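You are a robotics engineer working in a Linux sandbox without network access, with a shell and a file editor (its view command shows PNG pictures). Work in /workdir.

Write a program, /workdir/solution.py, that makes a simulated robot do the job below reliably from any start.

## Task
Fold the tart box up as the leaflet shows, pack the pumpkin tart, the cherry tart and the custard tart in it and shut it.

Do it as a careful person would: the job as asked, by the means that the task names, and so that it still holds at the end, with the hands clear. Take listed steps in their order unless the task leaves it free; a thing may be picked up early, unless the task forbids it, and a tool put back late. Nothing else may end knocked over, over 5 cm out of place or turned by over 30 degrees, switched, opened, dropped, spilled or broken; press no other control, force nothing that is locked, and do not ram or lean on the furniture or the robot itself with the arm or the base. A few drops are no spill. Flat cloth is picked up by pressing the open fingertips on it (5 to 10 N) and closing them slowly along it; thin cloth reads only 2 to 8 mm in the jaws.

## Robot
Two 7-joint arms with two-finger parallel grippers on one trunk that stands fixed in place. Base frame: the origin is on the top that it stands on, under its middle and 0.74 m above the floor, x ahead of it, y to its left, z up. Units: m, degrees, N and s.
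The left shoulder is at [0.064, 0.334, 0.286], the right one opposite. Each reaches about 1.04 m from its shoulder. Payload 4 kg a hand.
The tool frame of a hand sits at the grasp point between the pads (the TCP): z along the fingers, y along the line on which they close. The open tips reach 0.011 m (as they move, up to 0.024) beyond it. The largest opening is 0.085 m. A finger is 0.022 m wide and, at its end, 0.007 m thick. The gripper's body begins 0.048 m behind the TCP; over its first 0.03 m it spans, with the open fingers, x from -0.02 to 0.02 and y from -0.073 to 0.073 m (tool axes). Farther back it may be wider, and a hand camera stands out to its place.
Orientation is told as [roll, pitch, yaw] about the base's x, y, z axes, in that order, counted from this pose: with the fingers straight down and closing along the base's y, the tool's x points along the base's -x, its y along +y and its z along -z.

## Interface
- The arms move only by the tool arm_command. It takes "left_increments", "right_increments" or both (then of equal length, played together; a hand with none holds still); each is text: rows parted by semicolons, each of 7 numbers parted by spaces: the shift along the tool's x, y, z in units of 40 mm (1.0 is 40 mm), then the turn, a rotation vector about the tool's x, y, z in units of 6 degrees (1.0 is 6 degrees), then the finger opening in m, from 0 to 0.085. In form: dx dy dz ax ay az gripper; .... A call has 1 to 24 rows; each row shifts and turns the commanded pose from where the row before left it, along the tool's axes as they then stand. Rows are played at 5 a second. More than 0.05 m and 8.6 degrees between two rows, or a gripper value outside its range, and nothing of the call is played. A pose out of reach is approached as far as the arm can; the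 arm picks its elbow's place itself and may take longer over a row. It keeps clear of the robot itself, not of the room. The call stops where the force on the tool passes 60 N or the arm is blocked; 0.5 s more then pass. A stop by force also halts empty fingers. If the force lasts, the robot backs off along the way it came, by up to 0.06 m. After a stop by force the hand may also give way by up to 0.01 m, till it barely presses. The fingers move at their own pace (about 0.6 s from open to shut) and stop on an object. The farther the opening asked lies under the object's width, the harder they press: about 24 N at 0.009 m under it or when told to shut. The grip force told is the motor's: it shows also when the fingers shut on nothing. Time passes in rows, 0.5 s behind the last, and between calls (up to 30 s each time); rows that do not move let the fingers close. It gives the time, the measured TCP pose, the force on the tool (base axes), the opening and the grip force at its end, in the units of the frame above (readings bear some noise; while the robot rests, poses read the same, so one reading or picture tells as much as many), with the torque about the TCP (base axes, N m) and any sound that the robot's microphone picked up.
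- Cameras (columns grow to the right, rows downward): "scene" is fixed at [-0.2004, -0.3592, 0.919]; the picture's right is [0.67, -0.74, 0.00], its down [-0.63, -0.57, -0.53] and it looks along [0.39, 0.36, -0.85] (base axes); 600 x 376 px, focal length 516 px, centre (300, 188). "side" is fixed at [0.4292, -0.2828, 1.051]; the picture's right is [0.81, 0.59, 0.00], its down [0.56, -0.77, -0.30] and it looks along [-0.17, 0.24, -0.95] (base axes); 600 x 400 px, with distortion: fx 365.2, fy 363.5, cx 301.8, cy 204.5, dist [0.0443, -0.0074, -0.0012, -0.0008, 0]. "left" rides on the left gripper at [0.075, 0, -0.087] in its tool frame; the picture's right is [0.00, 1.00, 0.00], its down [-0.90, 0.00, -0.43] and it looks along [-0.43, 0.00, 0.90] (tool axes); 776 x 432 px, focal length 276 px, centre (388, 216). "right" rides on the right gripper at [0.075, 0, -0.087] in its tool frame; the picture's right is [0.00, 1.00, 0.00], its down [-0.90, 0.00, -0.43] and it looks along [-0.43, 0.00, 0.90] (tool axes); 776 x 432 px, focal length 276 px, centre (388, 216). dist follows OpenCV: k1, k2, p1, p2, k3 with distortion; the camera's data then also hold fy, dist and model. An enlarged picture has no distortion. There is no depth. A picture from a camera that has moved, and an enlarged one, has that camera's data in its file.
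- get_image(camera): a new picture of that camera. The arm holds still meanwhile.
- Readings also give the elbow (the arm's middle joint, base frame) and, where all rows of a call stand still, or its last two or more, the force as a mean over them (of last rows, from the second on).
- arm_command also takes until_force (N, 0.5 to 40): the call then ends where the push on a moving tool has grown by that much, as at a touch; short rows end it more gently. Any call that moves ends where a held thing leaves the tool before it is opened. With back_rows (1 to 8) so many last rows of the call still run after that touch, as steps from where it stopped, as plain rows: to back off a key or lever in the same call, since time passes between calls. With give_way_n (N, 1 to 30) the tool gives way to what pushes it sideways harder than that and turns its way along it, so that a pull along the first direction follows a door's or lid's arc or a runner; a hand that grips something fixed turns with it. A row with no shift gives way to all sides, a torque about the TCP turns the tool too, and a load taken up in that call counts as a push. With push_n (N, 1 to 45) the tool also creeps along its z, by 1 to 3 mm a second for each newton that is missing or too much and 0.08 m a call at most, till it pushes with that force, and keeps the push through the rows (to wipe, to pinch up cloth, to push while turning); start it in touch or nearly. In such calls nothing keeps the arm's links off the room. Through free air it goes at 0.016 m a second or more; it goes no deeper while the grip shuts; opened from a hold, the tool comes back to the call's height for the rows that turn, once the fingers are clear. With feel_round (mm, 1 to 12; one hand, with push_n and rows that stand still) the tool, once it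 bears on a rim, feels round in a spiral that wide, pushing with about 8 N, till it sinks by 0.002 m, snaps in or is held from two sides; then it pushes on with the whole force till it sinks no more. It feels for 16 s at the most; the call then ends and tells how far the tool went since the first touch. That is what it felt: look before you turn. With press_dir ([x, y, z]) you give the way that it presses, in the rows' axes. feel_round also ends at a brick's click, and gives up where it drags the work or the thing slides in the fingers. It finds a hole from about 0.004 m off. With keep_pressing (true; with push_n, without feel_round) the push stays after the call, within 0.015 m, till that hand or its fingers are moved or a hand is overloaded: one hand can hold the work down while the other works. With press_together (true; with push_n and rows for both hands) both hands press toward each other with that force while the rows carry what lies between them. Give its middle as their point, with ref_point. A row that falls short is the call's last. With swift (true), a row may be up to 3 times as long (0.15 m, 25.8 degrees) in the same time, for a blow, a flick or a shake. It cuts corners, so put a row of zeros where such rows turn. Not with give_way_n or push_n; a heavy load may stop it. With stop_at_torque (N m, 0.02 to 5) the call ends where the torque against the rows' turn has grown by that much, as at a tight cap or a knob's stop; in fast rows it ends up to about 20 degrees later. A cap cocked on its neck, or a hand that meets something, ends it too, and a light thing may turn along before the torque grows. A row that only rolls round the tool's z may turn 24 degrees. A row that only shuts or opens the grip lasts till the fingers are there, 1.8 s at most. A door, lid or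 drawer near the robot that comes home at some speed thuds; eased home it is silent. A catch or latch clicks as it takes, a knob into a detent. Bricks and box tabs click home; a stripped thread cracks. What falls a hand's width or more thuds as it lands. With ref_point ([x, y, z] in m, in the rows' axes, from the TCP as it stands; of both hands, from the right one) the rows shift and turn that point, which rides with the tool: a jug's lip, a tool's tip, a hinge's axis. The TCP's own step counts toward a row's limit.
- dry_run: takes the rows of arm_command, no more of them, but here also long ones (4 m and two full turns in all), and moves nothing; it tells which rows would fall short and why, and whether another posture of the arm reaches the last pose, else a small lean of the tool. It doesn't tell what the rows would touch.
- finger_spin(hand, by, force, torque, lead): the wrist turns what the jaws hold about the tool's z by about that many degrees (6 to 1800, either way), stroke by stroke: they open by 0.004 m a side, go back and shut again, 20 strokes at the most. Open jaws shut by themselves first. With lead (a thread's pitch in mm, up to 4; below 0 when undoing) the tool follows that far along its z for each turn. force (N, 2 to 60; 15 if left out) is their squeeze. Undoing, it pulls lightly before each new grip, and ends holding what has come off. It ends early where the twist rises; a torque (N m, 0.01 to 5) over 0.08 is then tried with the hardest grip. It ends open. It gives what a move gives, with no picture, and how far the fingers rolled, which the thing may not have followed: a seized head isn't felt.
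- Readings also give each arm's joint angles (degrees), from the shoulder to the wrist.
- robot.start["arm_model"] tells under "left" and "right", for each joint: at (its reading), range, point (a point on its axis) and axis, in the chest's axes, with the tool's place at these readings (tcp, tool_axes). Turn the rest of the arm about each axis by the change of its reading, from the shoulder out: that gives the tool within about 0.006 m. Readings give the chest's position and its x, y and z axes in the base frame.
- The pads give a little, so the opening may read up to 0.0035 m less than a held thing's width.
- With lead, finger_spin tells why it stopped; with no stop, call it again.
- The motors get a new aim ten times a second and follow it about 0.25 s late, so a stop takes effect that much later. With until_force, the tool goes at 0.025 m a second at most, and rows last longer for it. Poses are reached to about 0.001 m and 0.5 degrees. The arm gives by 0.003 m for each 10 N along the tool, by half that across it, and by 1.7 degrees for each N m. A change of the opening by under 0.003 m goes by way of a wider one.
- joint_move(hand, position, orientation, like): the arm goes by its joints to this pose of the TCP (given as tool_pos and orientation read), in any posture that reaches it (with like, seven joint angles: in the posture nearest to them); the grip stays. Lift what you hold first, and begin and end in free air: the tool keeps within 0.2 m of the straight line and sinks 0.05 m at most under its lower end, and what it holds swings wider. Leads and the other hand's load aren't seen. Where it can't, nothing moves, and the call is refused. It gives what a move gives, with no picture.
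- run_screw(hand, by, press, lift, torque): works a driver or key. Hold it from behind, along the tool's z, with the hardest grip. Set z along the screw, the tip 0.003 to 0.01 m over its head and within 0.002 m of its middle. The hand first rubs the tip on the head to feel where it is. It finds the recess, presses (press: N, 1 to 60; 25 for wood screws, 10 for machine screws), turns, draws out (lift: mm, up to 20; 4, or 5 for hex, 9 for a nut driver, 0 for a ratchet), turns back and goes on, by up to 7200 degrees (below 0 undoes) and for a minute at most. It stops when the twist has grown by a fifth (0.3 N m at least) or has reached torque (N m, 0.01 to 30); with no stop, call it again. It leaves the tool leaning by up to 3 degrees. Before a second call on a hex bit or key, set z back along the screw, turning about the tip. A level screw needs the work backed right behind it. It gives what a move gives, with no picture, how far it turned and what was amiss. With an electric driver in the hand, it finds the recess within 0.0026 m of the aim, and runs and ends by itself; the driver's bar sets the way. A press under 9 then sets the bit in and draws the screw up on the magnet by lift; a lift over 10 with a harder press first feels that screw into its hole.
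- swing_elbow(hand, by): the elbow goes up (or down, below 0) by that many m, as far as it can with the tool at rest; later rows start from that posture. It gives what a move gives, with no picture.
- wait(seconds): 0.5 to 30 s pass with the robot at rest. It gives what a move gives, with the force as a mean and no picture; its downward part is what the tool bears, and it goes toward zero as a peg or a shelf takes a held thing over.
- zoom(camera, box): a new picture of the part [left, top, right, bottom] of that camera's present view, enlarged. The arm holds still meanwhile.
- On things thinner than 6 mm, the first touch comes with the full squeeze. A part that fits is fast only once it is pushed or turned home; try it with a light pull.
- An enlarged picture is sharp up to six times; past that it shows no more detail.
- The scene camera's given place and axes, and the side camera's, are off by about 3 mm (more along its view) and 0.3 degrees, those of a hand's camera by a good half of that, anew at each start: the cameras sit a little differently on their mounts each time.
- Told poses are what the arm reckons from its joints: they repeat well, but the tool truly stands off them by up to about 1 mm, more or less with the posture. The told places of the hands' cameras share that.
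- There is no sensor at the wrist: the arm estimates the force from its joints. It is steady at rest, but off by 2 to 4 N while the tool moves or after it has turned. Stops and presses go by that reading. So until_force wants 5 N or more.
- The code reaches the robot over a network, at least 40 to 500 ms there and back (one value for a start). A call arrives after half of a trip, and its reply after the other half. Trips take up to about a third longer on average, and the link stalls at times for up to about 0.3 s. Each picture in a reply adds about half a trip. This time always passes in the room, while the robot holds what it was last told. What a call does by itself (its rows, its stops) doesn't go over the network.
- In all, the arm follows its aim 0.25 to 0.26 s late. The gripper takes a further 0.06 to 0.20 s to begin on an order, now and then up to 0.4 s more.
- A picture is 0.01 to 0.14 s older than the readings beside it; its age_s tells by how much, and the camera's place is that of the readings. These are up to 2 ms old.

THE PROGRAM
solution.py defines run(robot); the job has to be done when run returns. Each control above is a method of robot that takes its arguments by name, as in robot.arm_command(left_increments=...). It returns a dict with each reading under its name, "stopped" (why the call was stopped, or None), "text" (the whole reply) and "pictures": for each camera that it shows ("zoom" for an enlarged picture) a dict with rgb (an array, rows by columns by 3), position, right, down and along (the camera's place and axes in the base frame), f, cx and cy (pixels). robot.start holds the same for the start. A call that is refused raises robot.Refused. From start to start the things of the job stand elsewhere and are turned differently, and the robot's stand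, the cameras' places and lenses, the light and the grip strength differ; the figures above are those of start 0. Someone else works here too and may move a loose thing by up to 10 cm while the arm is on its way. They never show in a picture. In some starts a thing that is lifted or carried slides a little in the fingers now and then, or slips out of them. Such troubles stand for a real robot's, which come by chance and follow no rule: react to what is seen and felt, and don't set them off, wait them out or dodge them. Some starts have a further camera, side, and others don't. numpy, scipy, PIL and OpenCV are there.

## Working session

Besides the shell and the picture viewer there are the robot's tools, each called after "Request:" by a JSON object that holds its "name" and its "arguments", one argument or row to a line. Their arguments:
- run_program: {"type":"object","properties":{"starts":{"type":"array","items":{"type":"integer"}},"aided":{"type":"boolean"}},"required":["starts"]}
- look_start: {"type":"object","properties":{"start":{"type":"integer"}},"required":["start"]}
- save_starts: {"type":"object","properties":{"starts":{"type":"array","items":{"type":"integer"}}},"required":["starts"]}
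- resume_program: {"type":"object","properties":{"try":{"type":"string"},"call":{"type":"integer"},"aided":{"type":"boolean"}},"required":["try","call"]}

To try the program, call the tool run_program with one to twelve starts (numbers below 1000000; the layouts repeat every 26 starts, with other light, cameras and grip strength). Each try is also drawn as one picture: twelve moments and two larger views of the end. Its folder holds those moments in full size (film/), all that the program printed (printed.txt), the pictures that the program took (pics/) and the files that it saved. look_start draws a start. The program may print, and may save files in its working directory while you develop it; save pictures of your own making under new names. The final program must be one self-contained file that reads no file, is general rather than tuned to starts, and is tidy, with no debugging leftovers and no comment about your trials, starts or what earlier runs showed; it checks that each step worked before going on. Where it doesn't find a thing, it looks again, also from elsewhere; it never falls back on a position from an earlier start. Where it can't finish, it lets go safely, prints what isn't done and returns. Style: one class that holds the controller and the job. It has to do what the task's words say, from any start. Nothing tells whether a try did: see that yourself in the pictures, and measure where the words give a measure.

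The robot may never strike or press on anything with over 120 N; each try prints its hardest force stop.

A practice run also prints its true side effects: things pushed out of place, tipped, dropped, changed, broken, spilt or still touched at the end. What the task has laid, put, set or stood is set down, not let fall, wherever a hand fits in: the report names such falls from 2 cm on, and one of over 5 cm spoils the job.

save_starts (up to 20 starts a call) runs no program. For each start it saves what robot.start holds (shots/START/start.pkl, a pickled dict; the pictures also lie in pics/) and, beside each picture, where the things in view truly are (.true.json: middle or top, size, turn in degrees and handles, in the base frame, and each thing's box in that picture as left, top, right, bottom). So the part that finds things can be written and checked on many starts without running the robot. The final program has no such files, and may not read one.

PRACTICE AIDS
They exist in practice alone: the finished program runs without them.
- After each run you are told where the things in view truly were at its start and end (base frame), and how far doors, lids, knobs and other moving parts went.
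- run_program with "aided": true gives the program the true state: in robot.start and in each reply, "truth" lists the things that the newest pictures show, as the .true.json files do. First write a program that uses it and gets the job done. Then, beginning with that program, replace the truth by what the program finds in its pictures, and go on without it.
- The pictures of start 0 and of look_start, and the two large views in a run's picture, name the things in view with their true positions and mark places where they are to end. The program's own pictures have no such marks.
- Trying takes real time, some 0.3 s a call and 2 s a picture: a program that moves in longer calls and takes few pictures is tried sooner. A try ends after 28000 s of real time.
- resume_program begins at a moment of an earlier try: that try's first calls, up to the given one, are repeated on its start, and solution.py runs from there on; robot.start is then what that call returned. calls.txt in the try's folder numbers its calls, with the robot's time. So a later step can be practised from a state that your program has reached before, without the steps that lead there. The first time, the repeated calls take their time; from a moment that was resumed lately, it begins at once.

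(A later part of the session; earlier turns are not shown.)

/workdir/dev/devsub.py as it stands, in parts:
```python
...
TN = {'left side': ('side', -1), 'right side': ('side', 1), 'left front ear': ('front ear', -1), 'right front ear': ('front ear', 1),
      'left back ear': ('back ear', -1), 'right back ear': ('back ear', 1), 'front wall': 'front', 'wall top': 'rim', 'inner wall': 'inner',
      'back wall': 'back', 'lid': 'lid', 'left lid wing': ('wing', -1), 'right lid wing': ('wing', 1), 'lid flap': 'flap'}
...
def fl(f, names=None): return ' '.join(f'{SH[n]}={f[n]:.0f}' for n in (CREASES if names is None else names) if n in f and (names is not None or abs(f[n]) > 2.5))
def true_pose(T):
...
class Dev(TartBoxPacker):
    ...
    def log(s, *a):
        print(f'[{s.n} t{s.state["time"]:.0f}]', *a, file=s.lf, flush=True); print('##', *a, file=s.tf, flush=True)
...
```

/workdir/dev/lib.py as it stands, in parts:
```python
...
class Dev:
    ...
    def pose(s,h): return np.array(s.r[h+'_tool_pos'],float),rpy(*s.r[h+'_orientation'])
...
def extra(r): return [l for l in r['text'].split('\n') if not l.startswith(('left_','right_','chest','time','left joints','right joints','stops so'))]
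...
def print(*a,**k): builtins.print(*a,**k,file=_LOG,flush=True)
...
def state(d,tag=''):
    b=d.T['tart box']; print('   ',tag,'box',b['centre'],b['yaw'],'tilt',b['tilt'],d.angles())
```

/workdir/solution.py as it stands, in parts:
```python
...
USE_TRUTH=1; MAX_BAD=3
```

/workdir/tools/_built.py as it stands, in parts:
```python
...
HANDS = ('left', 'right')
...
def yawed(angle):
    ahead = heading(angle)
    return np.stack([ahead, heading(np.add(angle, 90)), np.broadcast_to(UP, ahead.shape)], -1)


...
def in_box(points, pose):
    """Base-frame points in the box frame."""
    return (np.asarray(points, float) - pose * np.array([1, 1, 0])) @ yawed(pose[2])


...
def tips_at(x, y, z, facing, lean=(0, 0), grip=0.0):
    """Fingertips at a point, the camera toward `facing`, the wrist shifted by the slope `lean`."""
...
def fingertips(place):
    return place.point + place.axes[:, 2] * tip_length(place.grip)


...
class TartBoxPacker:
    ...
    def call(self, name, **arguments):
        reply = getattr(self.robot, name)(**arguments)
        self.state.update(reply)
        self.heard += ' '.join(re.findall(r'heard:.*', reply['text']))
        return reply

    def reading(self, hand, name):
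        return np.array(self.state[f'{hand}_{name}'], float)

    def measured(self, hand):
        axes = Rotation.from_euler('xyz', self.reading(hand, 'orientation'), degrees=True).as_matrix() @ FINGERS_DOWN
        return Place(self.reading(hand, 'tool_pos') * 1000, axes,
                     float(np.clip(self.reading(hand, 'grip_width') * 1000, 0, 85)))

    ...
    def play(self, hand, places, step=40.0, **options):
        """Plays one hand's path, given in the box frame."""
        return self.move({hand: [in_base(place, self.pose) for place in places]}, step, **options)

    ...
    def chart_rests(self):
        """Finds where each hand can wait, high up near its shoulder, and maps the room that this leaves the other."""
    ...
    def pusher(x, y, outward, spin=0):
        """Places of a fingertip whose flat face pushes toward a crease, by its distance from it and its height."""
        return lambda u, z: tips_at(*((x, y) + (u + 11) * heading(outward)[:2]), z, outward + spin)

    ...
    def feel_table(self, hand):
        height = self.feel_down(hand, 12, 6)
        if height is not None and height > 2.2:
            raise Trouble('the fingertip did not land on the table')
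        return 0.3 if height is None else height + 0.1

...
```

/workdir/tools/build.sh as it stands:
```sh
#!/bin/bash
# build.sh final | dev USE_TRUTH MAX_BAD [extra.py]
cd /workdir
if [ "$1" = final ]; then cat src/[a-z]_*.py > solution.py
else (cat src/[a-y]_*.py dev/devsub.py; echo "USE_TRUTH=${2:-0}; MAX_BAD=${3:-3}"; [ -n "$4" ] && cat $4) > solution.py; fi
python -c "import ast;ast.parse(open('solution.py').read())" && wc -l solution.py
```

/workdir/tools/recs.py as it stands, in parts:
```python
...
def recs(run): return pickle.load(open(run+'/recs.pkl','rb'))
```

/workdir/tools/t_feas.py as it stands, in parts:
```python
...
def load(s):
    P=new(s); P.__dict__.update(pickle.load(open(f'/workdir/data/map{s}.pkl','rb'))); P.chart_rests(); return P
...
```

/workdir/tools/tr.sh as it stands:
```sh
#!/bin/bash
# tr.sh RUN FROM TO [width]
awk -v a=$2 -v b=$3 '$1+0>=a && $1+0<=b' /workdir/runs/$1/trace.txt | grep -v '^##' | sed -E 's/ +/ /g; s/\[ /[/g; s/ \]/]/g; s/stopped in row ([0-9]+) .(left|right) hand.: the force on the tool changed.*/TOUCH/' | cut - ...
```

```bash
cd /workdir; for s in 0 1; do n=$(grep 'STEP the front wall' runs/048_start$s/log.txt | head -1 | sed -E 's/\[([0-9]+).*/\1/'); echo start $s; tools/tr.sh 048_start$s $((n+8)) $((n+36)) 150 | grep -E 'fold|feel'; done; cat dev/e10.py dev/e11.py; sed -n 1,60p dev/lib.py
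```

```text
start 0
153 t326 feel_down<hold_down l [25.2 50. 4.2] F[1.7 1.2 1.1] g0.0 el7 TOUCH
157 t331 fold r [-10.1 -180.5 6.2] F[1. -0.7 0.] g0.0 el27 
158 t333 feel_down<feel_table r [-10.2 -180.5 -0.8] F[0.1 0.7 0.4] g0.0 el27 TOUCH
159 t336 fold r [-9.7 -163.1 37.2] F[0. -8.8 3.1] g0.0 el26 
160 t338 fold r [-10.4 -128.7 34.5] F[-0.4 -4.7 0.8] g0.0 el25 
161 t340 fold r [-9.8 -60. 48.] F[0.5 -3.1 3.4] g0.0 el22 
162 t346 fold r [-10. -64.7 23.7] F[-0.5 -7.7 0.2] g28.4 el100 stopped in row 23 (right hand): the held thing left the tool; the commanded pose is now
163 t347 fold r [-9.5 -68.3 8.6] F[2.4 -5.6 0.1] g22.4 el99 stopped in row 2 (right hand): the held thing left the tool; the commanded pose is now the
164 t348 fold r [-9.6 -68.3 8.5] F[0. -4.7 2.7] g22.4 el99 
165 t350 fold r [-9.4 -73.8 8.4] F[-0.3 -6.9 3.4] g11.2 el98 
166 t353 set_grip<fold r [-9.2 -74.9 9.5] F[0.7 -0.2 -1.] g30.4 el97 
167 t355 fold r [-9.2 -70.2 56.3] F[1.2 0.3 -1.9] g0.0 el101 
168 t357 feel_down<fold r [-9.4 -69.6 43.2] F[-3.9 0.4 15.2] g0.0 el99 heard: click, click
start 1
148 t305 fold l [10.7 -181.1 6.1] F[0.5 2.7 -2.3] g0.0 el25 
149 t307 feel_down<feel_table l [10.2 -181. -0.9] F[-0.3 -0.8 1.5] g0.0 el20 TOUCH
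150 t309 fold l [10.7 -161.1 35.9] F[0. -10.5 3.9] g0.0 el45 
151 t311 fold l [10. -127.3 33.6] F[1.5 -5.6 3.9] g0.0 el49 
152 t313 fold l [9.8 -59.2 46.7] F[1.5 -1.8 5.8] g0.0 el59 
153 t319 fold l [9.4 -67.5 5.5] F[0.8 0.1 3.2] g22.9 el9 
154 t320 fold l [9.4 -74.2 6.2] F[1.1 -1.9 4.8] g9.2 el9 
155 t322 set_grip<fold l [9.4 -74.3 7.1] F[0.5 1.2 -1.5] g30.1 el9 
156 t324 fold l [9.6 -72.8 53.8] F[0.9 1.1 0.5] g0.0 el9 
157 t326 feel_down<fold l [9.3 -71.3 43.2] F[1.9 -2. 20.5] g0.0 el9 heard: click, click
165 t336 feel_down<hold_down r [-53. 175.4 4.3] F[0.4 -0.8 3.4] g0.0 el80 TOUCH
169 t339 raise_edge<fold l [129.2 174.3 5.9] F[-1.9 -3.7 4.7] g0.0 el152 
170 t340 feel_down<feel_table l [128.7 174.9 -1.] F[0.4 0.1 -0.2] g0.0 el151 TOUCH
171 t342 raise_edge<fold l [123.4 175.3 -0.5] F[14.5 -2. 1.] g0.0 el154 
172 t344 raise_edge<fold l [116.7 174.6 19.5] F[-0.7 -0.1 -2.6] g0.0 el151 
173 t345 raise_edge<fold l [123.5 174.9 1.1] F[-0.1 0.6 -0.8] g0.0 el151 
174 t347 fold l [102. 175.4 28.3] F[20.7 -10.4 20.7] g0.0 el154 
def run(robot):
    d=Ops(robot); d.look(); h='right'
    RW=d.Rv(-90); R=d.Rv(0)
    def at(y,z): return (tcp(d.W(-10,y-11,z),RW,OT),RW,0)
    def C(y,z,w=0): return (tcp(d.W(-10,y,z),R,[0,0,tip(w/1000)]),R,w/1000)
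    d.go(h,at(-170,20),at(-170,4)); d.go(h,at(-170,-5),until_force=6); d.log(h,'down')
    z0=d.L(d.cmd[h][0]+RW@OT)[2]+.1
    d.go(h,at(-164,z0),at(-156,z0),at(-156,z0+5),at(-155,z0+12),at(-153,20),at(-150,28),at(-146,36),step=.008); d.log(h,'lift')
    d.go(h,at(-139,38),at(-130,36),step=.01); d.log(h,'curl')
    d.go(h,at(-122,34),at(-115,34),step=.01); d.log(h,'curl')
    for aa in ((48,56,66,76),(88,98,108),(115,120)):
        d.go(h,*[at(-76.5-51*np.cos(a)+2,1.5+51*np.sin(a)) for a in np.radians(aa)]); d.log(h,'carry')
    pass
    d.go(h,C(-50,46),turn=8.4); d.log(h,'spun')
    d.go(h,C(-56,47,12),C(-62,47,24),C(-69,47,36),C(-69,47,36)); d.log(h,'opened')
    pass
    def S(w,z,ya=-79): return C(ya+w/2,z,w)
    for pts in (((36,41,-86),(36,38,-81),(36,34)),((32,27),(28,21)),((24,15),(20.5,13)),((0,13),(0,14),(0,15)),((0,17),(0,19))):
        r_=d.go(h,*[S(*p) if p[0]>9 else (S(9.7,p[1])[0]-Z*.0003,R,0) for p in pts],quiet=False); d.log(h,'squeeze')
    d.snap('squeezed')
    d.go(h,(None,None,.03),(None,None),(None,None)); d.log(h,'open')
    d.up(h,.12); d.log(h,'up'); d.snap('done')
def run(robot):
    d=Ops(robot); d.look(); h='right'; R=d.Rv(0)
    def C(y,z,w=0): return (tcp(d.W(-10,y,z),R,[0,0,tip(w/1000)]),R,w/1000)
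    d.cmd[h]=C(-69,47,36)[:2]; d.grip[h]=.036
    def S(w,z,ya=-79): return C(ya+w/2,z,w)
    def Q(y,z): return (tcp(d.W(-10,y,z),R,[0,0,tip(.015)]),R,0)
    d.go(h,S(36,41,-86),S(36,38,-81),S(36,32),S(36,26),S(32,20),S(32,12),S(32,5)); d.log(h,'down')
    d.go(h,S(26,5),S(20,5),Q(-71,5),Q(-72,5),Q(-72,5),quiet=False); d.log(h,'squeeze')
    for y,z in ((-75,5),(-78,5),(-76,9),(-76,13),(-76,17),(-75,21)):
        if d.T['inner wall']['now']>80: break
        d.go(h,Q(y,z),Q(y,z),quiet=False); d.log(h,'squeeze')
    d.go(h,(None,None,.03),(None,None),(None,None)); d.log(h,'open')
    d.up(h,.12); d.log(h,'up'); d.snap('done')
import numpy as np, cv2, time
from scipy.spatial.transform import Rotation as Rot, Slerp
from PIL import Image
np.set_printoptions(precision=4, suppress=True, linewidth=200)
R0=np.diag([-1.,1.,-1.])
def rpy(r,p,y): return Rot.from_euler('xyz',[r,p,y],degrees=True).as_matrix()@R0
def to_rpy(R): return Rot.from_matrix(R@R0).as_euler('xyz',degrees=True)
def rot(axis,deg):
    a=np.array(axis,float); return Rot.from_rotvec(a/np.linalg.norm(a)*np.radians(deg)).as_matrix()
def unit(v): v=np.array(v,float); return v/np.linalg.norm(v)
def frame(z,x):
    z=unit(z); x=np.array(x,float); x=unit(x-z*(x@z)); return np.column_stack([x,np.cross(z,x),z])
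HANDS=('left','right')
class Dev:
    def __init__(s,robot):
        s.robot=robot; s.r=dict(robot.start); s.T={}; s.n=0; s.model=robot.start.get('arm_model') or ARM_MODEL
        s.take(robot.start)
        s.cmd={h:s.pose(h) for h in HANDS}
        s.grip={h:min(.085,max(0,s.r[h+'_grip_width'])) for h in HANDS}
        for h in HANDS:
            if s.grip[h]<0.003: s.grip[h]=0
    def take(s,r):
        s.r.update(r)
        if r.get('truth'):
            for t in r['truth']: s.T[t['name'].replace('tart box ','')]=dict(t,at=s.r['time'])
        return r
    def pose(s,h): return np.array(s.r[h+'_tool_pos'],float),rpy(*s.r[h+'_orientation'])
    def sync(s):
        for h in HANDS: s.cmd[h]=s.pose(h)
    def plan(s,paths,step=0.04,turn=8.0):
        # paths: {hand:[(p,R,g),...]} equal lengths
        n=len(next(iter(paths.values()))); out={h:[] for h in paths}
        cur={h:s.cmd[h]+(s.grip[h],) for h in paths}
        for i in range(n):
            k=1; tg={}
            for h in paths:
                w=paths[h][i]; p,R=w[0],w[1]; g=w[2] if len(w)>2 and w[2] is not None else cur[h][2]
                p=cur[h][0] if p is None else np.array(p,float); R=cur[h][1] if R is None else R
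                tg[h]=(p,R,g)
                k=max(k,int(np.ceil(np.linalg.norm(p-cur[h][0])/step-1e-6)),int(np.ceil(np.degrees(Rot.from_matrix(cur[h][1].T@R).magnitude())/turn-1e-6)))
            for h in paths:
                p,R,g=tg[h]; rv=Rot.from_matrix(cur[h][1].T@R).as_rotvec()
                for j in range(1,k+1):
                    out[h].append((cur[h][0]+(p-cur[h][0])*j/k,cur[h][1]@Rot.from_rotvec(rv*j/k).as_matrix(),g))
                cur[h]=tg[h]
        return out
    def rows(s,h,ws):
        p,R=s.cmd[h]; o=[]
        for q,Q,g in ws:
            o.append(' '.join('%.5f'%v for v in [*(R.T@(q-p)/0.04),*(np.degrees(Rot.from_matrix(R.T@Q).as_rotvec())/6),g])); p,R=q,Q
        return ';'.join(o)
    def move(s,step=0.04,turn=8.0,quiet=True,tag='',left=None,right=None,**kw):
        paths={h:v for h,v in (('left',left),('right',right)) if v is not None}
        pl=s.plan(paths,step,turn); n=len(next(iter(pl.values())))
        i=0; again=0
        while i<n:
            r=s.take(s.robot.arm_command(**{h+'_increments':s.rows(h,pl[h][i:i+24]) for h in pl},**kw)); s.n+=1
            for h in pl:
                w=pl[h][i:i+24][-1]; s.cmd[h]=w[:2]; s.grip[h]=w[2]
            ex=[l.replace('the force on the tool changed by as much as was asked','TOUCH').split('; the commanded pose')[0] for l in extra(r)]
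```

```bash
cd /workdir; sed -n 60,137p dev/lib.py | cut -c1-200 | grep -n -A6 -E 'def (log|snap|look)'; grep -n -A8 -E 'def (log|look|snap)' dev/ops.py | cut -c1-220; cat runs/028*/log.txt | tail -14 | cut -c1-200; cat runs/029*/log.txt | cut -c1-200
```

```text
3:    def look(s):
4-        s.pic('scene'); s.upd()
5-    def upd(s):
6-        T=s.T; b=T['tart box']; s.c=np.array([*b['centre'][:2],0.]); a=np.radians(b['yaw'])
7-        num=0;den=0
8-        for n,l in (('left side',(-84,0)),('right side',(84,0)),('front wall',(0,-76.5)),('back wall',(0,76.5))):
9-            if n in T and T[n]['at']==b['at']:
10-                v=np.array(T[n]['pivot'][:2])-s.c[:2]; e=np.arctan2(v[1],v[0])-np.arctan2(l[1],l[0])-a; num+=(e+np.pi)%(2*np.pi)-np.pi; den+=1
11-        a+=num/(den+1); s.B=rot(Z,np.degrees(a)); s.X=s.B[:,0]; s.Y=s.B[:,1]
--
29:    def log(s,h,tag):
30-        p,Q=s.pose(h); e=s.L(p+Q@OT); F=s.B.T@s.r[h+'_force']; b=s.T['tart box']
31-        print(f'#{s.n}',tag,'tip %.1f %.1f %.1f F %.1f %.1f %.1f'%(*e,*F),s.angles(),b['centre'],b['yaw'],b['tilt'])
32-    def fold(s,h,R,o,n,r,peak,wait,pre=13,rr=None):
33-        # flat flap: hinge point o (box mm), outward dir n, width r
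34-        o=np.array([*o,0.]); n=np.array([*n,0.]); nw=s.B@n
35-        face=-nw*(.011 if abs(R[:,0]@nw)>.7 else .006)
36-        def at(u,z): return (tcp(s.W(*(o+n*u+Z*z)),R,OT)-face,R,0)
37-        s.hover(h,s.W(*(o+n*(r+18))),R)
--
83:    def snap(s,name,cam='scene',at=(0,0,20),half=.16):
84-        if not hasattr(s,'P'): s.P={}
85-        if cam not in s.P or cam in HANDS: s.P[cam]=s.pic(cam)
86-        s.zoom_at(cam,s.P[cam],s.W(*at),half,name)
87-    def T_(s,x,y,z,R,g=0): return (tcp(s.W(x,y,z),R,OT),R,g)
88-    def rise(s,*hs,z=.11):
89-        s.move(**{h:[(np.array([*s.cmd[h][0][:2],max(z,s.cmd[h][0][2]+.02)]),None)] for h in hs})
90-        for h in hs: s.cmd[h]=s.pose(h)
91-    def press(s,h,x,y,R,force=45,z=3,g=0,keep=True):
#11 opened tip -9.4 -66.3 47.6 F 0.2 0.1 4.6 front_wall=87 inner_wall=14 Lback_ear=88 Lfront_ear=104 Lside=83 Rback_ear=81 Rfront_ear=102 Rside=84 wall_top=72 [0.281, 0.081, 0.001] 93.0 0
#12  | r z=62.1 err=[-1.   0.6  4.6] 0.4d F=[1.0, -0.5, 10.2] w=36.7
#12 squeeze tip -9.3 -60.0 37.3 F -0.6 -1.0 10.2 front_wall=91 inner_wall=18 Lback_ear=88 Lfront_ear=108 Lside=90 Rback_ear=81 Rfront_ear=106 Rside=89 wall_top=80 [0.281, 0.081, 0.001] 93.0 0
#13  stopped in row 2 (right hand): the held thing left the tool | r z=47.6 err=[-0.9  0.4  2.3] 0.3d F=[1.5, 0.6, 1.6] w=28.9
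#14  | r z=46.9 err=[-0.4  0.6  1.6] 0.4d F=[-0.6, -0.1, 5.3] w=27.9
#14 squeeze tip -9.3 -64.6 22.1 F -0.1 0.6 5.3 front_wall=90 inner_wall=36 Lback_ear=88 Lfront_ear=92 Lside=90 Rback_ear=81 Rfront_ear=92 Rside=90 wall_top=97 [0.281, 0.081, 0.001] 93.0 0
#15  | r z=43.5 err=[0.2 0.7 5.7] 0.2d F=[-1.5, -0.1, 11.2] w=20.1
#15 squeeze tip -9.2 -69.0 18.7 F -0.0 1.5 11.2 front_wall=90 inner_wall=56 Lback_ear=88 Lfront_ear=91 Lside=90 Rback_ear=81 Rfront_ear=90 Rside=90 wall_top=98 [0.281, 0.081, 0.001] 93.0 0
#16  | r z=43.9 err=[-3.4  0.4  4.2] 1.0d F=[-6.0, -0.5, 11.0] w=18.4
#16 squeeze tip -9.2 -70.4 19.1 F -0.1 6.0 11.0 front_wall=88 inner_wall=62 Lback_ear=88 Lfront_ear=90 Lside=90 Rback_ear=81 Rfront_ear=90 Rside=90 wall_top=96 [0.281, 0.081, 0.001] 93.0 0
#17  | r z=43.9 err=[-3.1  0.5  0.2] 1.0d F=[-4.4, 2.4, 5.4] w=18.4
#17 squeeze tip -9.2 -70.6 19.1 F 2.7 4.2 5.4 front_wall=88 inner_wall=63 Lback_ear=88 Lfront_ear=90 Lside=90 Rback_ear=81 Rfront_ear=90 Rside=90 wall_top=95 [0.281, 0.081, 0.001] 93.0 0
#20 open tip -9.1 -70.5 20.3 F 2.1 1.3 1.7 back_wall=0 front_wall=87 inner_wall=57 Lback_ear=88 Lfront_ear=89 Lside=89 Rback_ear=80 Rfront_ear=89 Rside=89 wall_top=87 [0.281, 0.081, 0.001] 93.0 0
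#21 up tip -10.3 -74.5 95.1 F 1.9 -0.5 -0.3 back_wall=0 front_wall=52 inner_wall=36 Lback_ear=88 Lfront_ear=86 Lside=82 Rback_ear=80 Rfront_ear=85 Rside=83 wall_top=55 [0.281, 0.081, 0.001] 93.0 0
#2 down tip -7.7 -61.4 5.3 F 1.0 -0.1 4.5 front_wall=91 inner_wall=45 Lback_ear=88 Lfront_ear=93 Lside=92 Rback_ear=81 Rfront_ear=93 Rside=92 wall_top=98 [0.281, 0.081, 0.001] 93.0 0
#3  | r z=31.2 err=[1.  2.1 1.2] 0.5d F=[4.0, 2.9, 3.6] w=9.2
#3 squeeze tip -8.0 -73.2 6.4 F 2.7 -4.2 3.6 back_wall=0 front_wall=90 inner_wall=109 Lback_ear=88 Lfront_ear=90 Lside=88 Rback_ear=81 Rfront_ear=90 Rside=88 wall_top=71 [0.281, 0.081, 0.001] 93.0 0
#4 open tip -8.0 -73.4 6.5 F 1.5 -0.7 0.1 back_wall=0 front_wall=90 inner_wall=105 Lback_ear=88 Lfront_ear=90 Lside=88 Rback_ear=81 Rfront_ear=90 Rside=88 wall_top=74 [0.281, 0.081, 0.001] 93.0 0
#5 up tip -9.0 -70.9 94.5 F 1.0 -0.8 -0.3 back_wall=0 front_wall=90 inner_wall=104 Lback_ear=88 Lfront_ear=90 Lside=88 Rback_ear=80 Rfront_ear=90 Rside=88 wall_top=74 [0.281, 0.081, 0.001] 93.0 0
```

```bash
cd /workdir
cat > dev/res.py <<'E'


def boot(robot, run, n, hold=None):
    """Dev at call n of an earlier run."""
    root = '/workdir/runs/' + run
    start = pickle.load(open(f'/workdir/shots/{int(run.split("start")[-1]) % 26}/start.pkl', 'rb'))
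    if 'arm_model' not in robot.start: robot.start['arm_model'] = start['arm_model']
    P = Dev(robot); P.n = n
    P.__dict__.update(pickle.load(open(root + '/map.pkl', 'rb')))
    rec = [r for r in pickle.load(open(root + '/recs.pkl', 'rb')) if r['views'][-1]['n'] <= n][-1]
    P.pose = rec['tp'] if rec['tp'] is not None else rec['pose']; P.folds = {**rec['folds'], **rec['tf']}; P.tarts = rec['tarts']
    P.chart_rests()
    for h in HANDS:
        if P.aim[h].grip < 2: P.aim[h] = P.aim[h]._replace(grip=0.0)
    return P


def tell(P, hand, tag='', names=None):
    T = {t['name'].replace('tart box ', ''): t for t in P.state.get('truth') or []}
    m = P.measured(hand)
    P.log(tag, in_box(fingertips(m), P.pose), 'F', P.reading(hand, 'force') @ yawed(P.pose[2]), 'g%.1f' % m.grip,
          fl({TN[n]: float(t['now']) for n, t in T.items() if n in TN}, names), (true_pose(T) - P.pose) @ yawed(P.pose[2]) if 'tart box' in T else '')
E
cat > dev/f1.py <<'E'
def run(robot):
    P = boot(robot, '048_start7', 194); hand = 'left'; x, facing = -10, 0
    N = ['front', 'rim', 'inner', ('side', 1), ('side', -1), ('front ear', 1), ('front ear', -1)]
    P.call('get_image', camera='scene')
    def go(places, step=40):
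        for p in places:
            try: P.play(hand, [p], step)
            except Trouble as e: P.log(e); raise SystemExit
            tell(P, hand, '', N)
    at = P.pusher(x, 0, -90)
    P.play(hand, [at(170, 30), at(170, 6)], 20)
    table = P.feel_table(hand)
    P.play(hand, [at(164, table), at(156, table), at(156, table + 5), at(155, table + 12), at(153, 20), at(150, 28), at(146, 36)], 8); tell(P, hand, 'lift', N)
    try:
        go([at(139, 38), at(130, 36), at(122, 34), at(115, 34)], 10)
        go([at(74.5 + 51 * np.cos(a), 1.5 + 51 * np.sin(a)) for a in np.radians([48, 56, 66, 76, 88, 98, 108, 115, 120])])
        astride = [(-50, 46, 0), (-56, 47, 12), (-62, 47, 24), (-69, 47, 36), (-69, 47, 36), (-68, 41, 36),
                       (-63, 38, 36), (-61, 32, 36), (-61, 26, 36)]
        go([tips_at(x, y, z, facing, grip=grip) for y, z, grip in astride])
    except SystemExit: pass
E
cat > tools/res.sh <<'E'
#!/bin/bash
# res.sh USE_TRUTH extra.py
cd /workdir; cat dev/res.py $2 > /tmp/extra.py; tools/build.sh dev $1 3 /tmp/extra.py
E
chmod +x tools/res.sh; tools/res.sh 1 dev/f1.py; sed -n 192,196p runs/048_start7/calls.txt | cut -c1-100
```

```text
1760 solution.py
192 331.5 s arm_command
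193 331.5 s get_image
194 331.7 s get_image
195 333.2 s arm_command
196 334.5 s arm_command
```

Request:
{"name": "resume_program", "arguments": {
  "try": "048_start7",
  "call": 194,
  "aided": true
}}

```text
start 7: the program ran to its end; ended at 358 s after 26 calls; force stops 0; side effects: tart box is still touched; tart box front is still touched; tart box inner is still touched; picture: runs/049_start7/film.png
truly, at the start (base frame, m): tart box middle [0.114, 0.179, 0.002], turned -132.0 degrees; pumpkin tart middle [0.299, 0.386, 0.019], turned -63.0 degrees; tart box inside top [0.116, 0.178, 0.003], turned -132.0 degrees; cherry tart middle [0.375, 0.425, 0.019], turned -63.0 degrees; custard tart middle [0.452, 0.464, 0.019], turned -63.0 degrees; tart box leaflet middle [0.461, -0.044, 0.133], turned -137.0 degrees; tart board middle [0.375, 0.425, 0.005], turned -63.0 degrees; tart box left lid wing middle [0.321, 0.123, 0.002], turned to 0.0 degrees (shut 90.0, open 0.0); tart box lid flap middle [0.321, -0.004, 0.002], turned to 0.0 degrees (shut 90.0, open 0.0); tart box lid middle [0.256, 0.054, 0.002], turned to 0.0 degrees (shut 90.0, open 0.0); tart box left back ear middle [0.256, 0.193, 0.002], turned to 0.0 degrees (shut 90.0, open 0.0); tart box back wall middle [0.187, 0.115, 0.002], turned to -0.0 degrees (shut 90.0, open 0.0); tart box right lid wing middle [0.195, -0.019, 0.002], turned to 0.0 degrees (shut 90.0, open 0.0); tart box right back ear middle [0.117, 0.037, 0.002], turned to 0.0 degrees (shut 90.0, open 0.0); tart box left side middle [0.184, 0.258, 0.002], turned to 0.0 degrees (shut 90.0, open 0.0); tart box right side middle [0.045, 0.101, 0.002], turned to 0.0 degrees (shut 90.0, open 0.0)
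truly, at the end (base frame, m): tart box middle [0.329, 0.159, 0.001], turned 121.0 degrees; pumpkin tart middle [0.299, 0.386, 0.019], turned -63.0 degrees; tart box inside top [0.328, 0.158, 0.003], turned 121.0 degrees; cherry tart middle [0.375, 0.425, 0.019], turned -63.0 degrees; custard tart middle [0.452, 0.464, 0.019], turned -63.0 degrees; tart box wall top middle [0.392, 0.196, 0.043], turned to 83.2 degrees (shut 90.0, open 0.0); tart box inner wall middle [0.372, 0.184, 0.04], turned to 16.4 degrees (shut 90.0, open 0.0); tart box right back ear middle [0.236, 0.174, 0.021], turned to 92.0 degrees (shut 90.0, open 0.0); tart box front wall middle [0.395, 0.198, 0.022], turned to 90.0 degrees (shut 90.0, open 0.0); tart box back wall middle [0.245, 0.109, 0.001], turned to 0.5 degrees (shut 90.0, open 0.0); tart box right side middle [0.286, 0.231, 0.022], turned to 91.3 degrees (shut 90.0, open 0.0); tart box right front ear middle [0.352, 0.242, 0.021], turned to 114.6 degrees (shut 90.0, open 0.0); tart box left back ear middle [0.297, 0.07, 0.021], turned to 91.9 degrees (shut 90.0, open 0.0); tart box left side middle [0.371, 0.087, 0.022], turned to 92.0 degrees (shut 90.0, open 0.0); tart box lid middle [0.166, 0.062, 0.002], turned to -0.5 degrees (shut 90.0, open 0.0); tart box right lid wing middle [0.115, 0.143, 0.002], turned to 0.2 degrees (shut 90.0, open 0.0)
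truly, parts that move: tart box left lid wing turns from 90 (shut) to 0 (open) degrees: 0 at the start, 0 to 0.2 on the way, 0.2 at the end; tart box lid flap turns from 90 (shut) to 0 (open) degrees: 0 at the start, 0 to 0.2 on the way, 0.2 at the end; tart box lid turns from 90 (shut) to 0 (open) degrees: 0 at the start, -0.5 to 0.1 on the way, -0.5 at the end; tart box left back ear turns from 90 (shut) to 0 (open) degrees: 0 at the start, -0.6 to 162.3 on the way, 91.9 at the end; tart box back wall turns from 90 (shut) to 0 (open) degrees: -0 at the start, -0.4 to 0.5 on the way, 0.5 at the end; tart box right lid wing turns from 90 (shut) to 0 (open) degrees: 0 at the start, 0 to 0.3 on the way, 0.2 at the end; tart box right back ear turns from 90 (shut) to 0 (open) degrees: 0 at the start, -4.3 to 162.4 on the way, 92 at the end; tart box left side turns from 90 (shut) to 0 (open) degrees: 0 at the start, 0 to 134.4 on the way, 92 at the end
```

```bash
cd /workdir; cut -c1-170 runs/049_start7/log.txt | sed -E 's/ +/ /g'
```

```text
[198 t337] lift [ -10.1 -163.8 38.5] F [ 1.9 -10.6 0.6] g0.0 front=13 rim=17 inner=14 s+=77 s-=74 fe+=87 fe-=86 [ 0.9 -1.7 0. ]
[199 t338] [ -10.2 -155.8 40.3] F [ 1.1 -7.6 1.3] g0.0 front=4 rim=40 inner=16 s+=77 s-=74 fe+=87 fe-=86 [ 0.9 -1.7 0. ]
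[200 t339] [ -10.8 -146.8 40.9] F [ 1. -7.1 5.8] g0.0 front=-0 rim=57 inner=16 s+=77 s-=74 fe+=87 fe-=86 [ 0.9 -1.7 0. ]
[201 t340] [ -9.6 -135.6 34.7] F [ 0.2 -3.6 0.9] g0.0 front=7 rim=66 inner=13 s+=77 s-=74 fe+=87 fe-=86 [ 0.8 -1.9 -0.1]
[202 t340] [ -9.9 -129. 35. ] F [-0.4 -5.3 0.3] g0.0 front=8 rim=77 inner=13 s+=77 s-=74 fe+=87 fe-=86 [ 0.9 -2. -0.3]
[203 t341] [ -9.9 -122.6 39.3] F [ 1. -5.6 -1.1] g0.0 front=14 rim=81 inner=13 s+=77 s-=74 fe+=87 fe-=86 [ 0.8 -2.1 -0.3]
[204 t342] [ -10.2 -116.3 43.8] F [ 0.1 -5.5 -1.3] g0.0 front=23 rim=83 inner=12 s+=77 s-=74 fe+=87 fe-=86 [ 0.8 -2.1 -0.3]
[205 t343] [ -10.2 -108.7 48.3] F [ 1.1 -4.3 -0.9] g0.0 front=32 rim=83 inner=12 s+=77 s-=74 fe+=87 fe-=86 [ 0.8 -2.1 -0.3]
[206 t343] [ -10.3 -100.2 51.8] F [ 0.6 -4.1 0.7] g0.0 front=41 rim=83 inner=11 s+=77 s-=74 fe+=87 fe-=86 [ 1. -2.2 -0.2]
[207 t344] [-10.3 -88.7 53.2] F [ 1.1 -4.3 2.8] g0.0 front=52 rim=84 inner=11 s+=77 s-=74 fe+=87 fe-=86 [ 1.2 -2.3 -0.3]
[208 t345] [-10. -80. 53.1] F [ 0.9 -3.5 1.7] g0.0 front=61 rim=84 inner=11 s+=77 s-=74 fe+=90 fe-=94 [ 1.3 -2.4 -0.3]
[209 t346] [ -9.8 -71.1 51.5] F [-1.2 -2.2 1.7] g0.0 front=71 rim=82 inner=10 s+=78 s-=76 fe+=103 fe-=107 [ 1.3 -2.4 -0.3]
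[210 t346] [ -9.9 -64.9 49.3] F [-0.2 -2.7 3.4] g0.0 front=78 rim=81 inner=10 s+=80 s-=78 fe+=112 fe-=117 [ 1.7 -2.6 -0.3]
[211 t347] [ -9.8 -60.6 47.2] F [-0.6 -2.1 2.7] g0.0 front=84 rim=80 inner=10 s+=82 s-=81 fe+=119 fe-=125 [ 1.7 -2.6 -0.3]
[212 t350] [ -9.5 -50. 46.8] F [ 2.5 -0.2 3.6] g0.0 front=85 rim=80 inner=10 s+=83 s-=82 fe+=118 fe-=124 [ 1.5 -3. -0.4]
[213 t351] [ -9.7 -55.6 47.8] F [1.2 1.5 4. ] g12.0 front=86 rim=79 inner=10 s+=83 s-=82 fe+=114 fe-=120 [ 1.4 -3.2 -0.4]
[214 t352] [ -9.6 -61.1 48.1] F [1.6 2.4 7. ] g24.3 front=84 rim=79 inner=11 s+=84 s-=83 fe+=107 fe-=112 [ 1.5 -3.3 -0.5]
[215 t353] [ -9.2 -67.6 48.1] F [0.9 1.9 5.5] g36.9 front=84 rim=79 inner=12 s+=84 s-=83 fe+=107 fe-=112 [ 1.3 -3.6 -0.4]
[216 t354] [ -9.1 -68.2 48.2] F [0.5 1.7 4.4] g36.5 front=83 rim=79 inner=12 s+=84 s-=83 fe+=106 fe-=112 [ 1.5 -3.7 -0.3]
[217 t355] [ -9.5 -67. 42.7] F [1.9 1.2 7.6] g36.9 front=85 rim=85 inner=13 s+=88 s-=88 fe+=108 fe-=114 [ 1.8 -3.9 -0.4]
[218 t355] [ -9.3 -63.6 39.7] F [ 1.7 -0.9 7.4] g36.9 front=90 rim=85 inner=13 s+=91 s-=92 fe+=114 fe-=121 [ 1.8 -3.9 -0.4]
[219 t357] [ -9.2 -62.7 38.6] F [ 4.3 -2.9 18.9] g38.0 front=90 rim=85 inner=14 s+=91 s-=92 fe+=115 fe-=121 [ 1.8 -3.9 -0.4]
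[220 t358] [ -9.2 -62.4 37.3] F [ 6.6 -0.3 32.7] g39.1 front=90 rim=83 inner=16 s+=91 s-=92 fe+=115 fe-=120 [ 1.8 -3.9 -0.4]
```

```bash
cd /workdir; cat > /tmp/a.py <<'E'
import pickle,sys
for run in ('048_start7','048_start0','048_start1'):
    print(run)
    for r in pickle.load(open(f'/workdir/runs/{run}/recs.pkl','rb')):
        tf=r['tf']
        if r['worked'] or 'front wall' in r['step']: print(r['views'][0]['n'], 't%.0f'%r['views'][0]['r']['time'], r['step'], [tf.get(k) for k in (('side',1),('side',-1),('front ear',1),('front ear',-1),('back ear',1),('back ear',-1))])
        if 'wing' in r['step']: break
E
python /tmp/a.py | cut -c1-110
```

```text
048_start7
59 t128 the right side wall [81.2, 0.4, -0.8, 0.0, -0.9, 1.4]
90 t183 the left side wall [81.1, 79.8, -0.8, -0.5, 18.5, -0.6]
104 t200 the right back ear [76.6, 79.8, None, -0.5, 92.4, -0.6]
132 t244 the left back ear [76.6, 75.5, -0.8, None, 92.1, 92.1]
159 t284 the left front ear [76.6, 74.0, -0.8, 86.2, 92.1, 92.1]
185 t324 the right front ear [77.0, 74.0, 86.7, 86.0, 92.0, 92.0]
188 t327 the front wall [77.0, 74.0, 86.7, 86.0, 92.0, 92.0]
193 t332 the front wall [77.0, 74.0, 86.6, 85.9, 92.0, 91.9]
203 t349 the front wall [81.5, 80.3, 86.8, 86.3, 91.9, 91.8]
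206 t354 the front wall [81.5, 80.2, 86.7, 86.3, 91.9, 91.8]
211 t359 the front wall [81.4, 80.1, 86.6, 86.1, 91.9, 91.8]
223 t385 the front wall [81.4, 80.1, 86.8, 86.4, 91.9, 91.7]
226 t390 the front wall [81.4, 80.1, 86.8, 86.4, 91.9, 91.7]
231 t394 the front wall [81.4, 80.1, 86.8, 86.4, 91.9, 91.7]
244 t416 the front wall [81.4, 80.1, 86.8, 86.4, 91.9, 91.7]
247 t421 the front wall [81.4, 80.1, 86.8, 86.4, 91.9, 91.7]
252 t425 the front wall [81.4, 80.1, 86.7, 86.3, 91.8, 91.7]
264 t452 the front wall [81.0, 80.1, 87.7, 87.5, 91.8, 91.7]
048_start0
56 t137 the right side wall [81.9, 0.2, -0.6, 0.0, -0.7, 0.2]
75 t183 the left side wall [81.8, 81.8, -0.6, -0.7, -0.6, -0.7]
89 t207 the right back ear [78.0, 81.8, None, -0.6, 92.6, -0.7]
105 t238 the left back ear [78.0, 74.6, -0.6, None, 92.6, 91.7]
120 t268 the left front ear [78.0, 75.7, -0.6, 88.9, 92.6, 91.7]
135 t296 the right front ear [77.2, 75.7, 88.4, 88.9, 92.6, 91.7]
139 t306 the front wall [77.2, 75.7, 88.4, 88.9, 92.6, 91.7]
147 t317 the front wall [77.2, 82.2, 88.2, 88.9, 92.4, 91.6]
150 t322 the front wall [77.2, 82.2, 88.2, 88.9, 92.4, 91.6]
155 t328 the front wall [77.2, 82.1, 88.2, 88.9, 92.4, 91.6]
170 t358 the front wall [88.6, 88.6, 89.5, 89.5, 92.4, 91.6]
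048_start1
44 t140 the right side wall [81.4, 0.2, -0.8, 0.1, -0.9, 0.2]
63 t178 the left side wall [81.4, 81.2, -0.8, -0.9, -0.8, -0.9]
90 t218 the right back ear [73.7, 81.2, None, -0.9, 90.7, -0.9]
105 t239 the left back ear [73.7, 74.6, -0.8, None, 90.7, 90.8]
121 t264 the left front ear [73.7, 75.2, -0.8, 87.9, 90.7, 90.8]
137 t290 the right front ear [77.6, 75.2, 88.4, 87.8, 90.7, 90.8]
141 t299 the front wall [77.6, 75.2, 88.4, 87.8, 90.7, 90.8]
146 t303 the front wall [77.6, 75.2, 88.4, 87.8, 90.7, 90.8]
159 t327 the front wall [88.7, 88.7, 89.5, 89.5, 90.7, 90.8]
```

```bash
cd /workdir; cat > dev/f1.py <<'E'
def run(robot):
    P = boot(robot, '048_start7', 194); hand = 'left'; x, facing = -10, 0
    N = ['front', 'rim', 'inner', ('side', 1), ('side', -1), ('front ear', 1), ('front ear', -1)]
    P.call('get_image', camera='scene')
    def go(places, step=40):
        for p in places:
            try: P.play(hand, [p], step)
            except Trouble as e: P.log(e); raise SystemExit
            tell(P, hand, '', N)
    at = P.pusher(x, 0, -90)
    def on(front, rim):
        a, b = np.radians([front, front + rim + 6])
        return at(75 + 41.3 * np.cos(a) + 32 * np.cos(b), 0.5 + 41.3 * np.sin(a) + 32 * np.sin(b))
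    P.play(hand, [at(170, 30), at(170, 6)], 20)
    table = P.feel_table(hand)
    P.play(hand, [at(164, table), at(156, table), at(156, table + 5), at(155, table + 12), at(153, 20), at(150, 28), at(146, 36)], 8)
    try:
        P.play(hand, [at(139, 38), at(130, 36), at(122, 34)], 10)
        go([on(*p) for p in ((12, 74), (22, 72), (32, 70), (42, 68), (52, 66), (62, 64), (72, 64), (80, 64), (87, 64), (87, 72), (87, 80))])
        astride = [(-50, 46, 0), (-62, 47, 24), (-69, 47, 36), (-68, 41, 36),
                       (-63, 38, 36), (-61, 32, 36), (-61, 26, 36)]
        go([tips_at(x, y, z, facing, grip=grip) for y, z, grip in astride])
    except SystemExit: pass
E
tools/res.sh 1 dev/f1.py
```

```text
1763 solution.py
```

Request:
{"name": "resume_program", "arguments": {
  "try": "048_start7",
  "call": 194,
  "aided": true
}}

```text
start 7: the program ran to its end; ended at 357 s after 23 calls; force stops 0; side effects: tart box is still touched; tart box front is still touched; tart box inner is still touched; picture: runs/050_start7/film.png
truly, at the start (base frame, m): tart box middle [0.114, 0.179, 0.002], turned -132.0 degrees; pumpkin tart middle [0.299, 0.386, 0.019], turned -63.0 degrees; tart box inside top [0.116, 0.178, 0.003], turned -132.0 degrees; cherry tart middle [0.375, 0.425, 0.019], turned -63.0 degrees; custard tart middle [0.452, 0.464, 0.019], turned -63.0 degrees; tart box leaflet middle [0.461, -0.044, 0.133], turned -137.0 degrees; tart board middle [0.375, 0.425, 0.005], turned -63.0 degrees; tart box left lid wing middle [0.321, 0.123, 0.002], turned to 0.0 degrees (shut 90.0, open 0.0); tart box lid flap middle [0.321, -0.004, 0.002], turned to 0.0 degrees (shut 90.0, open 0.0); tart box lid middle [0.256, 0.054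, 0.002], turned to 0.0 degrees (shut 90.0, open 0.0); tart box left back ear middle [0.256, 0.193, 0.002], turned to 0.0 degrees (shut 90.0, open 0.0); tart box back wall middle [0.187, 0.115, 0.002], turned to -0.0 degrees (shut 90.0, open 0.0); tart box right lid wing middle [0.195, -0.019, 0.002], turned to 0.0 degrees (shut 90.0, open 0.0); tart box right back ear middle [0.117, 0.037, 0.002], turned to 0.0 degrees (shut 90.0, open 0.0); tart box left side middle [0.184, 0.258, 0.002], turned to 0.0 degrees (shut 90.0, open 0.0); tart box right side middle [0.045, 0.101, 0.002], turned to 0.0 degrees (shut 90.0, open 0.0)
truly, at the end (base frame, m): tart box middle [0.329, 0.158, 0.001], turned 121.0 degrees; pumpkin tart middle [0.299, 0.386, 0.019], turned -63.0 degrees; tart box inside top [0.327, 0.157, 0.003], turned 121.0 degrees; cherry tart middle [0.375, 0.425, 0.019], turned -63.0 degrees; custard tart middle [0.452, 0.464, 0.019], turned -63.0 degrees; tart box inner wall middle [0.371, 0.183, 0.041], turned to 21.0 degrees (shut 90.0, open 0.0); tart box wall top middle [0.391, 0.195, 0.043], turned to 75.0 degrees (shut 90.0, open 0.0); tart box right back ear middle [0.236, 0.174, 0.022], turned to 92.0 degrees (shut 90.0, open 0.0); tart box front wall middle [0.394, 0.197, 0.022], turned to 91.7 degrees (shut 90.0, open 0.0); tart box back wall middle [0.245, 0.109, 0.002], turned to 0.5 degrees (shut 90.0, open 0.0); tart box left front ear middle [0.413, 0.137, 0.022], turned to 116.5 degrees (shut 90.0, open 0.0); tart box right front ear middle [0.351, 0.243, 0.022], turned to 116.5 degrees (shut 90.0, open 0.0); tart box right side middle [0.286, 0.231, 0.022], turned to 88.9 degrees (shut 90.0, open 0.0); tart box left back ear middle [0.298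, 0.069, 0.022], turned to 91.9 degrees (shut 90.0, open 0.0); tart box left side middle [0.372, 0.086, 0.022], turned to 88.9 degrees (shut 90.0, open 0.0); tart box lid middle [0.166, 0.062, 0.002], turned to -0.5 degrees (shut 90.0, open 0.0)
truly, parts that move: tart box left lid wing turns from 90 (shut) to 0 (open) degrees: 0 at the start, 0 to 0 on the way, 0 at the end; tart box lid flap turns from 90 (shut) to 0 (open) degrees: 0 at the start, 0 to 0 on the way, 0 at the end; tart box lid turns from 90 (shut) to 0 (open) degrees: 0 at the start, -0.5 to 0 on the way, -0.5 at the end; tart box left back ear turns from 90 (shut) to 0 (open) degrees: 0 at the start, 0 to 91.9 on the way, 91.9 at the end; tart box back wall turns from 90 (shut) to 0 (open) degrees: -0 at the start, -0 to 0.5 on the way, 0.5 at the end; tart box right lid wing turns from 90 (shut) to 0 (open) degrees: 0 at the start, 0 to 0 on the way, 0 at the end; tart box right back ear turns from 90 (shut) to 0 (open) degrees: 0 at the start, 0 to 92 on the way, 92 at the end; tart box left side turns from 90 (shut) to 0 (open) degrees: 0 at the start, 0 to 88.9 on the way, 88.9 at the end
```

```bash
cd /workdir; cat > tools/lg.sh <<'E'
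#!/bin/bash
d=$(ls -d /workdir/runs/* | tail -1); sed -E 's/ +/ /g; s/\[ /[/g; s/ \]/]/g; s/^\[([0-9]+) t[0-9]+\]/\1/' $d/log.txt | cut -c1-${1:-150}
E
chmod +x tools/lg.sh; tools/lg.sh | sed -E 's/ \[[^[]*$//'
```

```text
200 [-10.1 -128.2 40.9] F [0.4 -4.7 -2.1] g0.0 front=18 rim=66 inner=12 s+=77 s-=74 fe+=87 fe-=86
201 [-9.9 -121.2 47.5] F [0.3 -4.6 -0.9] g0.0 front=28 rim=65 inner=11 s+=77 s-=74 fe+=87 fe-=86
202 [-10. -112.9 52.9] F [0.6 -4.9 -1.1] g0.0 front=39 rim=64 inner=11 s+=77 s-=74 fe+=87 fe-=86
203 [-9.9 -105. 57.3] F [0.1 -5. -0.7] g0.0 front=49 rim=61 inner=10 s+=77 s-=74 fe+=87 fe-=86
204 [-9.9 -95.3 60.1] F [0.9 -3.3 0.5] g0.0 front=60 rim=58 inner=9 s+=77 s-=74 fe+=87 fe-=86
205 [-9.7 -85.5 61.] F [1.8 -3.2 0.1] g0.0 front=71 rim=55 inner=9 s+=77 s-=74 fe+=87 fe-=86
206 [-9.6 -74.4 59.7] F [0.7 -3.2 3.4] g0.0 front=82 rim=54 inner=9 s+=77 s-=74 fe+=90 fe-=92
207 [-9.4 -66.4 57.7] F [1.3 -2.1 1.2] g0.0 front=90 rim=52 inner=8 s+=78 s-=75 fe+=101 fe-=104
208 [-9.5 -60.4 55.1] F [-0.8 -2.8 1.2] g0.0 front=94 rim=55 inner=9 s+=78 s-=77 fe+=112 fe-=111
209 [-9.7 -59. 52.5] F [0.7 -3.1 4.6] g0.0 front=94 rim=58 inner=11 s+=79 s-=79 fe+=113 fe-=113
210 [-9.6 -58.4 50.4] F [1.8 -3.1 9.9] g0.0 front=94 rim=59 inner=15 s+=80 s-=80 fe+=114 fe-=114
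211 [-9.3 -50.6 48.4] F [4.9 -0.4 8.4] g0.0 front=93 rim=63 inner=16 s+=81 s-=81 fe+=116 fe-=116
212 [-9.5 -62.3 48.4] F [3. 0.9 7.2] g23.9 front=93 rim=65 inner=14 s+=82 s-=81 fe+=116 fe-=116
213 [-9.4 -69.1 48.6] F [2.1 0.7 7.3] g36.5 front=93 rim=65 inner=14 s+=82 s-=82 fe+=116 fe-=116
214 [-9.3 -66. 46.1] F [3. 2.1 15.6] g38.4 front=93 rim=64 inner=18 s+=82 s-=82 fe+=116 fe-=116
215 [-9.5 -61.8 41.4] F [3.3 2.6 11.3] g38.8 front=92 rim=70 inner=18 s+=85 s-=85 fe+=116 fe-=116
216 [-9.5 -61.8 40.] F [4.3 1.3 22.1] g40.5 front=92 rim=72 inner=18 s+=86 s-=86 fe+=116 fe-=116
217 [-9.6 -61.2 35.6] F [6.1 1.9 27.8] g42.0 front=92 rim=75 inner=21 s+=89 s-=89 fe+=116 fe-=116
```

```bash
cd /workdir; cat > dev/f1.py <<'E'
def run(robot):
    P = boot(robot, '048_start7', 194); hand = 'left'; x, facing = -10, 0
    N = ['front', 'rim', 'inner', ('side', 1), ('side', -1), ('front ear', 1), ('front ear', -1)]
    P.call('get_image', camera='scene')
    def go(places, step=40):
        for p in places:
            try: P.play(hand, [p], step)
            except Trouble as e: P.log(e); raise SystemExit
            tell(P, hand, '', N)
    at = P.pusher(x, 0, -90)
    def on(front, rim):
        a, b = np.radians([front, front + rim + 6])
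        return at(75 + 41.3 * np.cos(a) + 32 * np.cos(b), 0.5 + 41.3 * np.sin(a) + 32 * np.sin(b))
    for s in (1, -1):
        P.play(hand, [tips_at(s * X, y, z, -90) for X, y, z in ((115, -140, 60), (115, -60, 32), (93, -60, 32), (115, -60, 32), (115, -140, 60))]); tell(P, hand, '', N)
    P.play(hand, [at(170, 60), at(170, 30), at(170, 6)], 20)
    table = P.feel_table(hand)
    P.play(hand, [at(164, table), at(156, table), at(156, table + 5), at(155, table + 12), at(153, 20), at(150, 28), at(146, 36)], 8)
    try:
        P.play(hand, [at(139, 38), at(130, 36), at(122, 34)], 10)
        P.play(hand, [on(*p) for p in ((12, 74), (22, 72), (32, 70), (42, 68), (52, 66))])
        go([on(*p) for p in ((62, 64), (72, 64), (74, 74), (75, 84), (76, 92))])
        astride = [(-53, 47, 0), (-63, 47, 20), (-70, 47, 36), (-68, 42, 36),
                       (-66, 37, 36), (-64, 32, 36), (-63, 26, 36), (-63, 20, 32), (-63, 12, 32), (-63, 5, 32), (-66, 5, 26), (-69, 5, 20)]
        go([tips_at(x, y, z, facing, grip=grip) for y, z, grip in astride])
        P.play(hand, [tips_at(x, y, 5, facing, grip=15)._replace(grip=0) for y in (-71, -72, -72, -72)]); tell(P, hand, '', N)
    except SystemExit: pass
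E
tools/res.sh 1 dev/f1.py
```

```text
1767 solution.py
```

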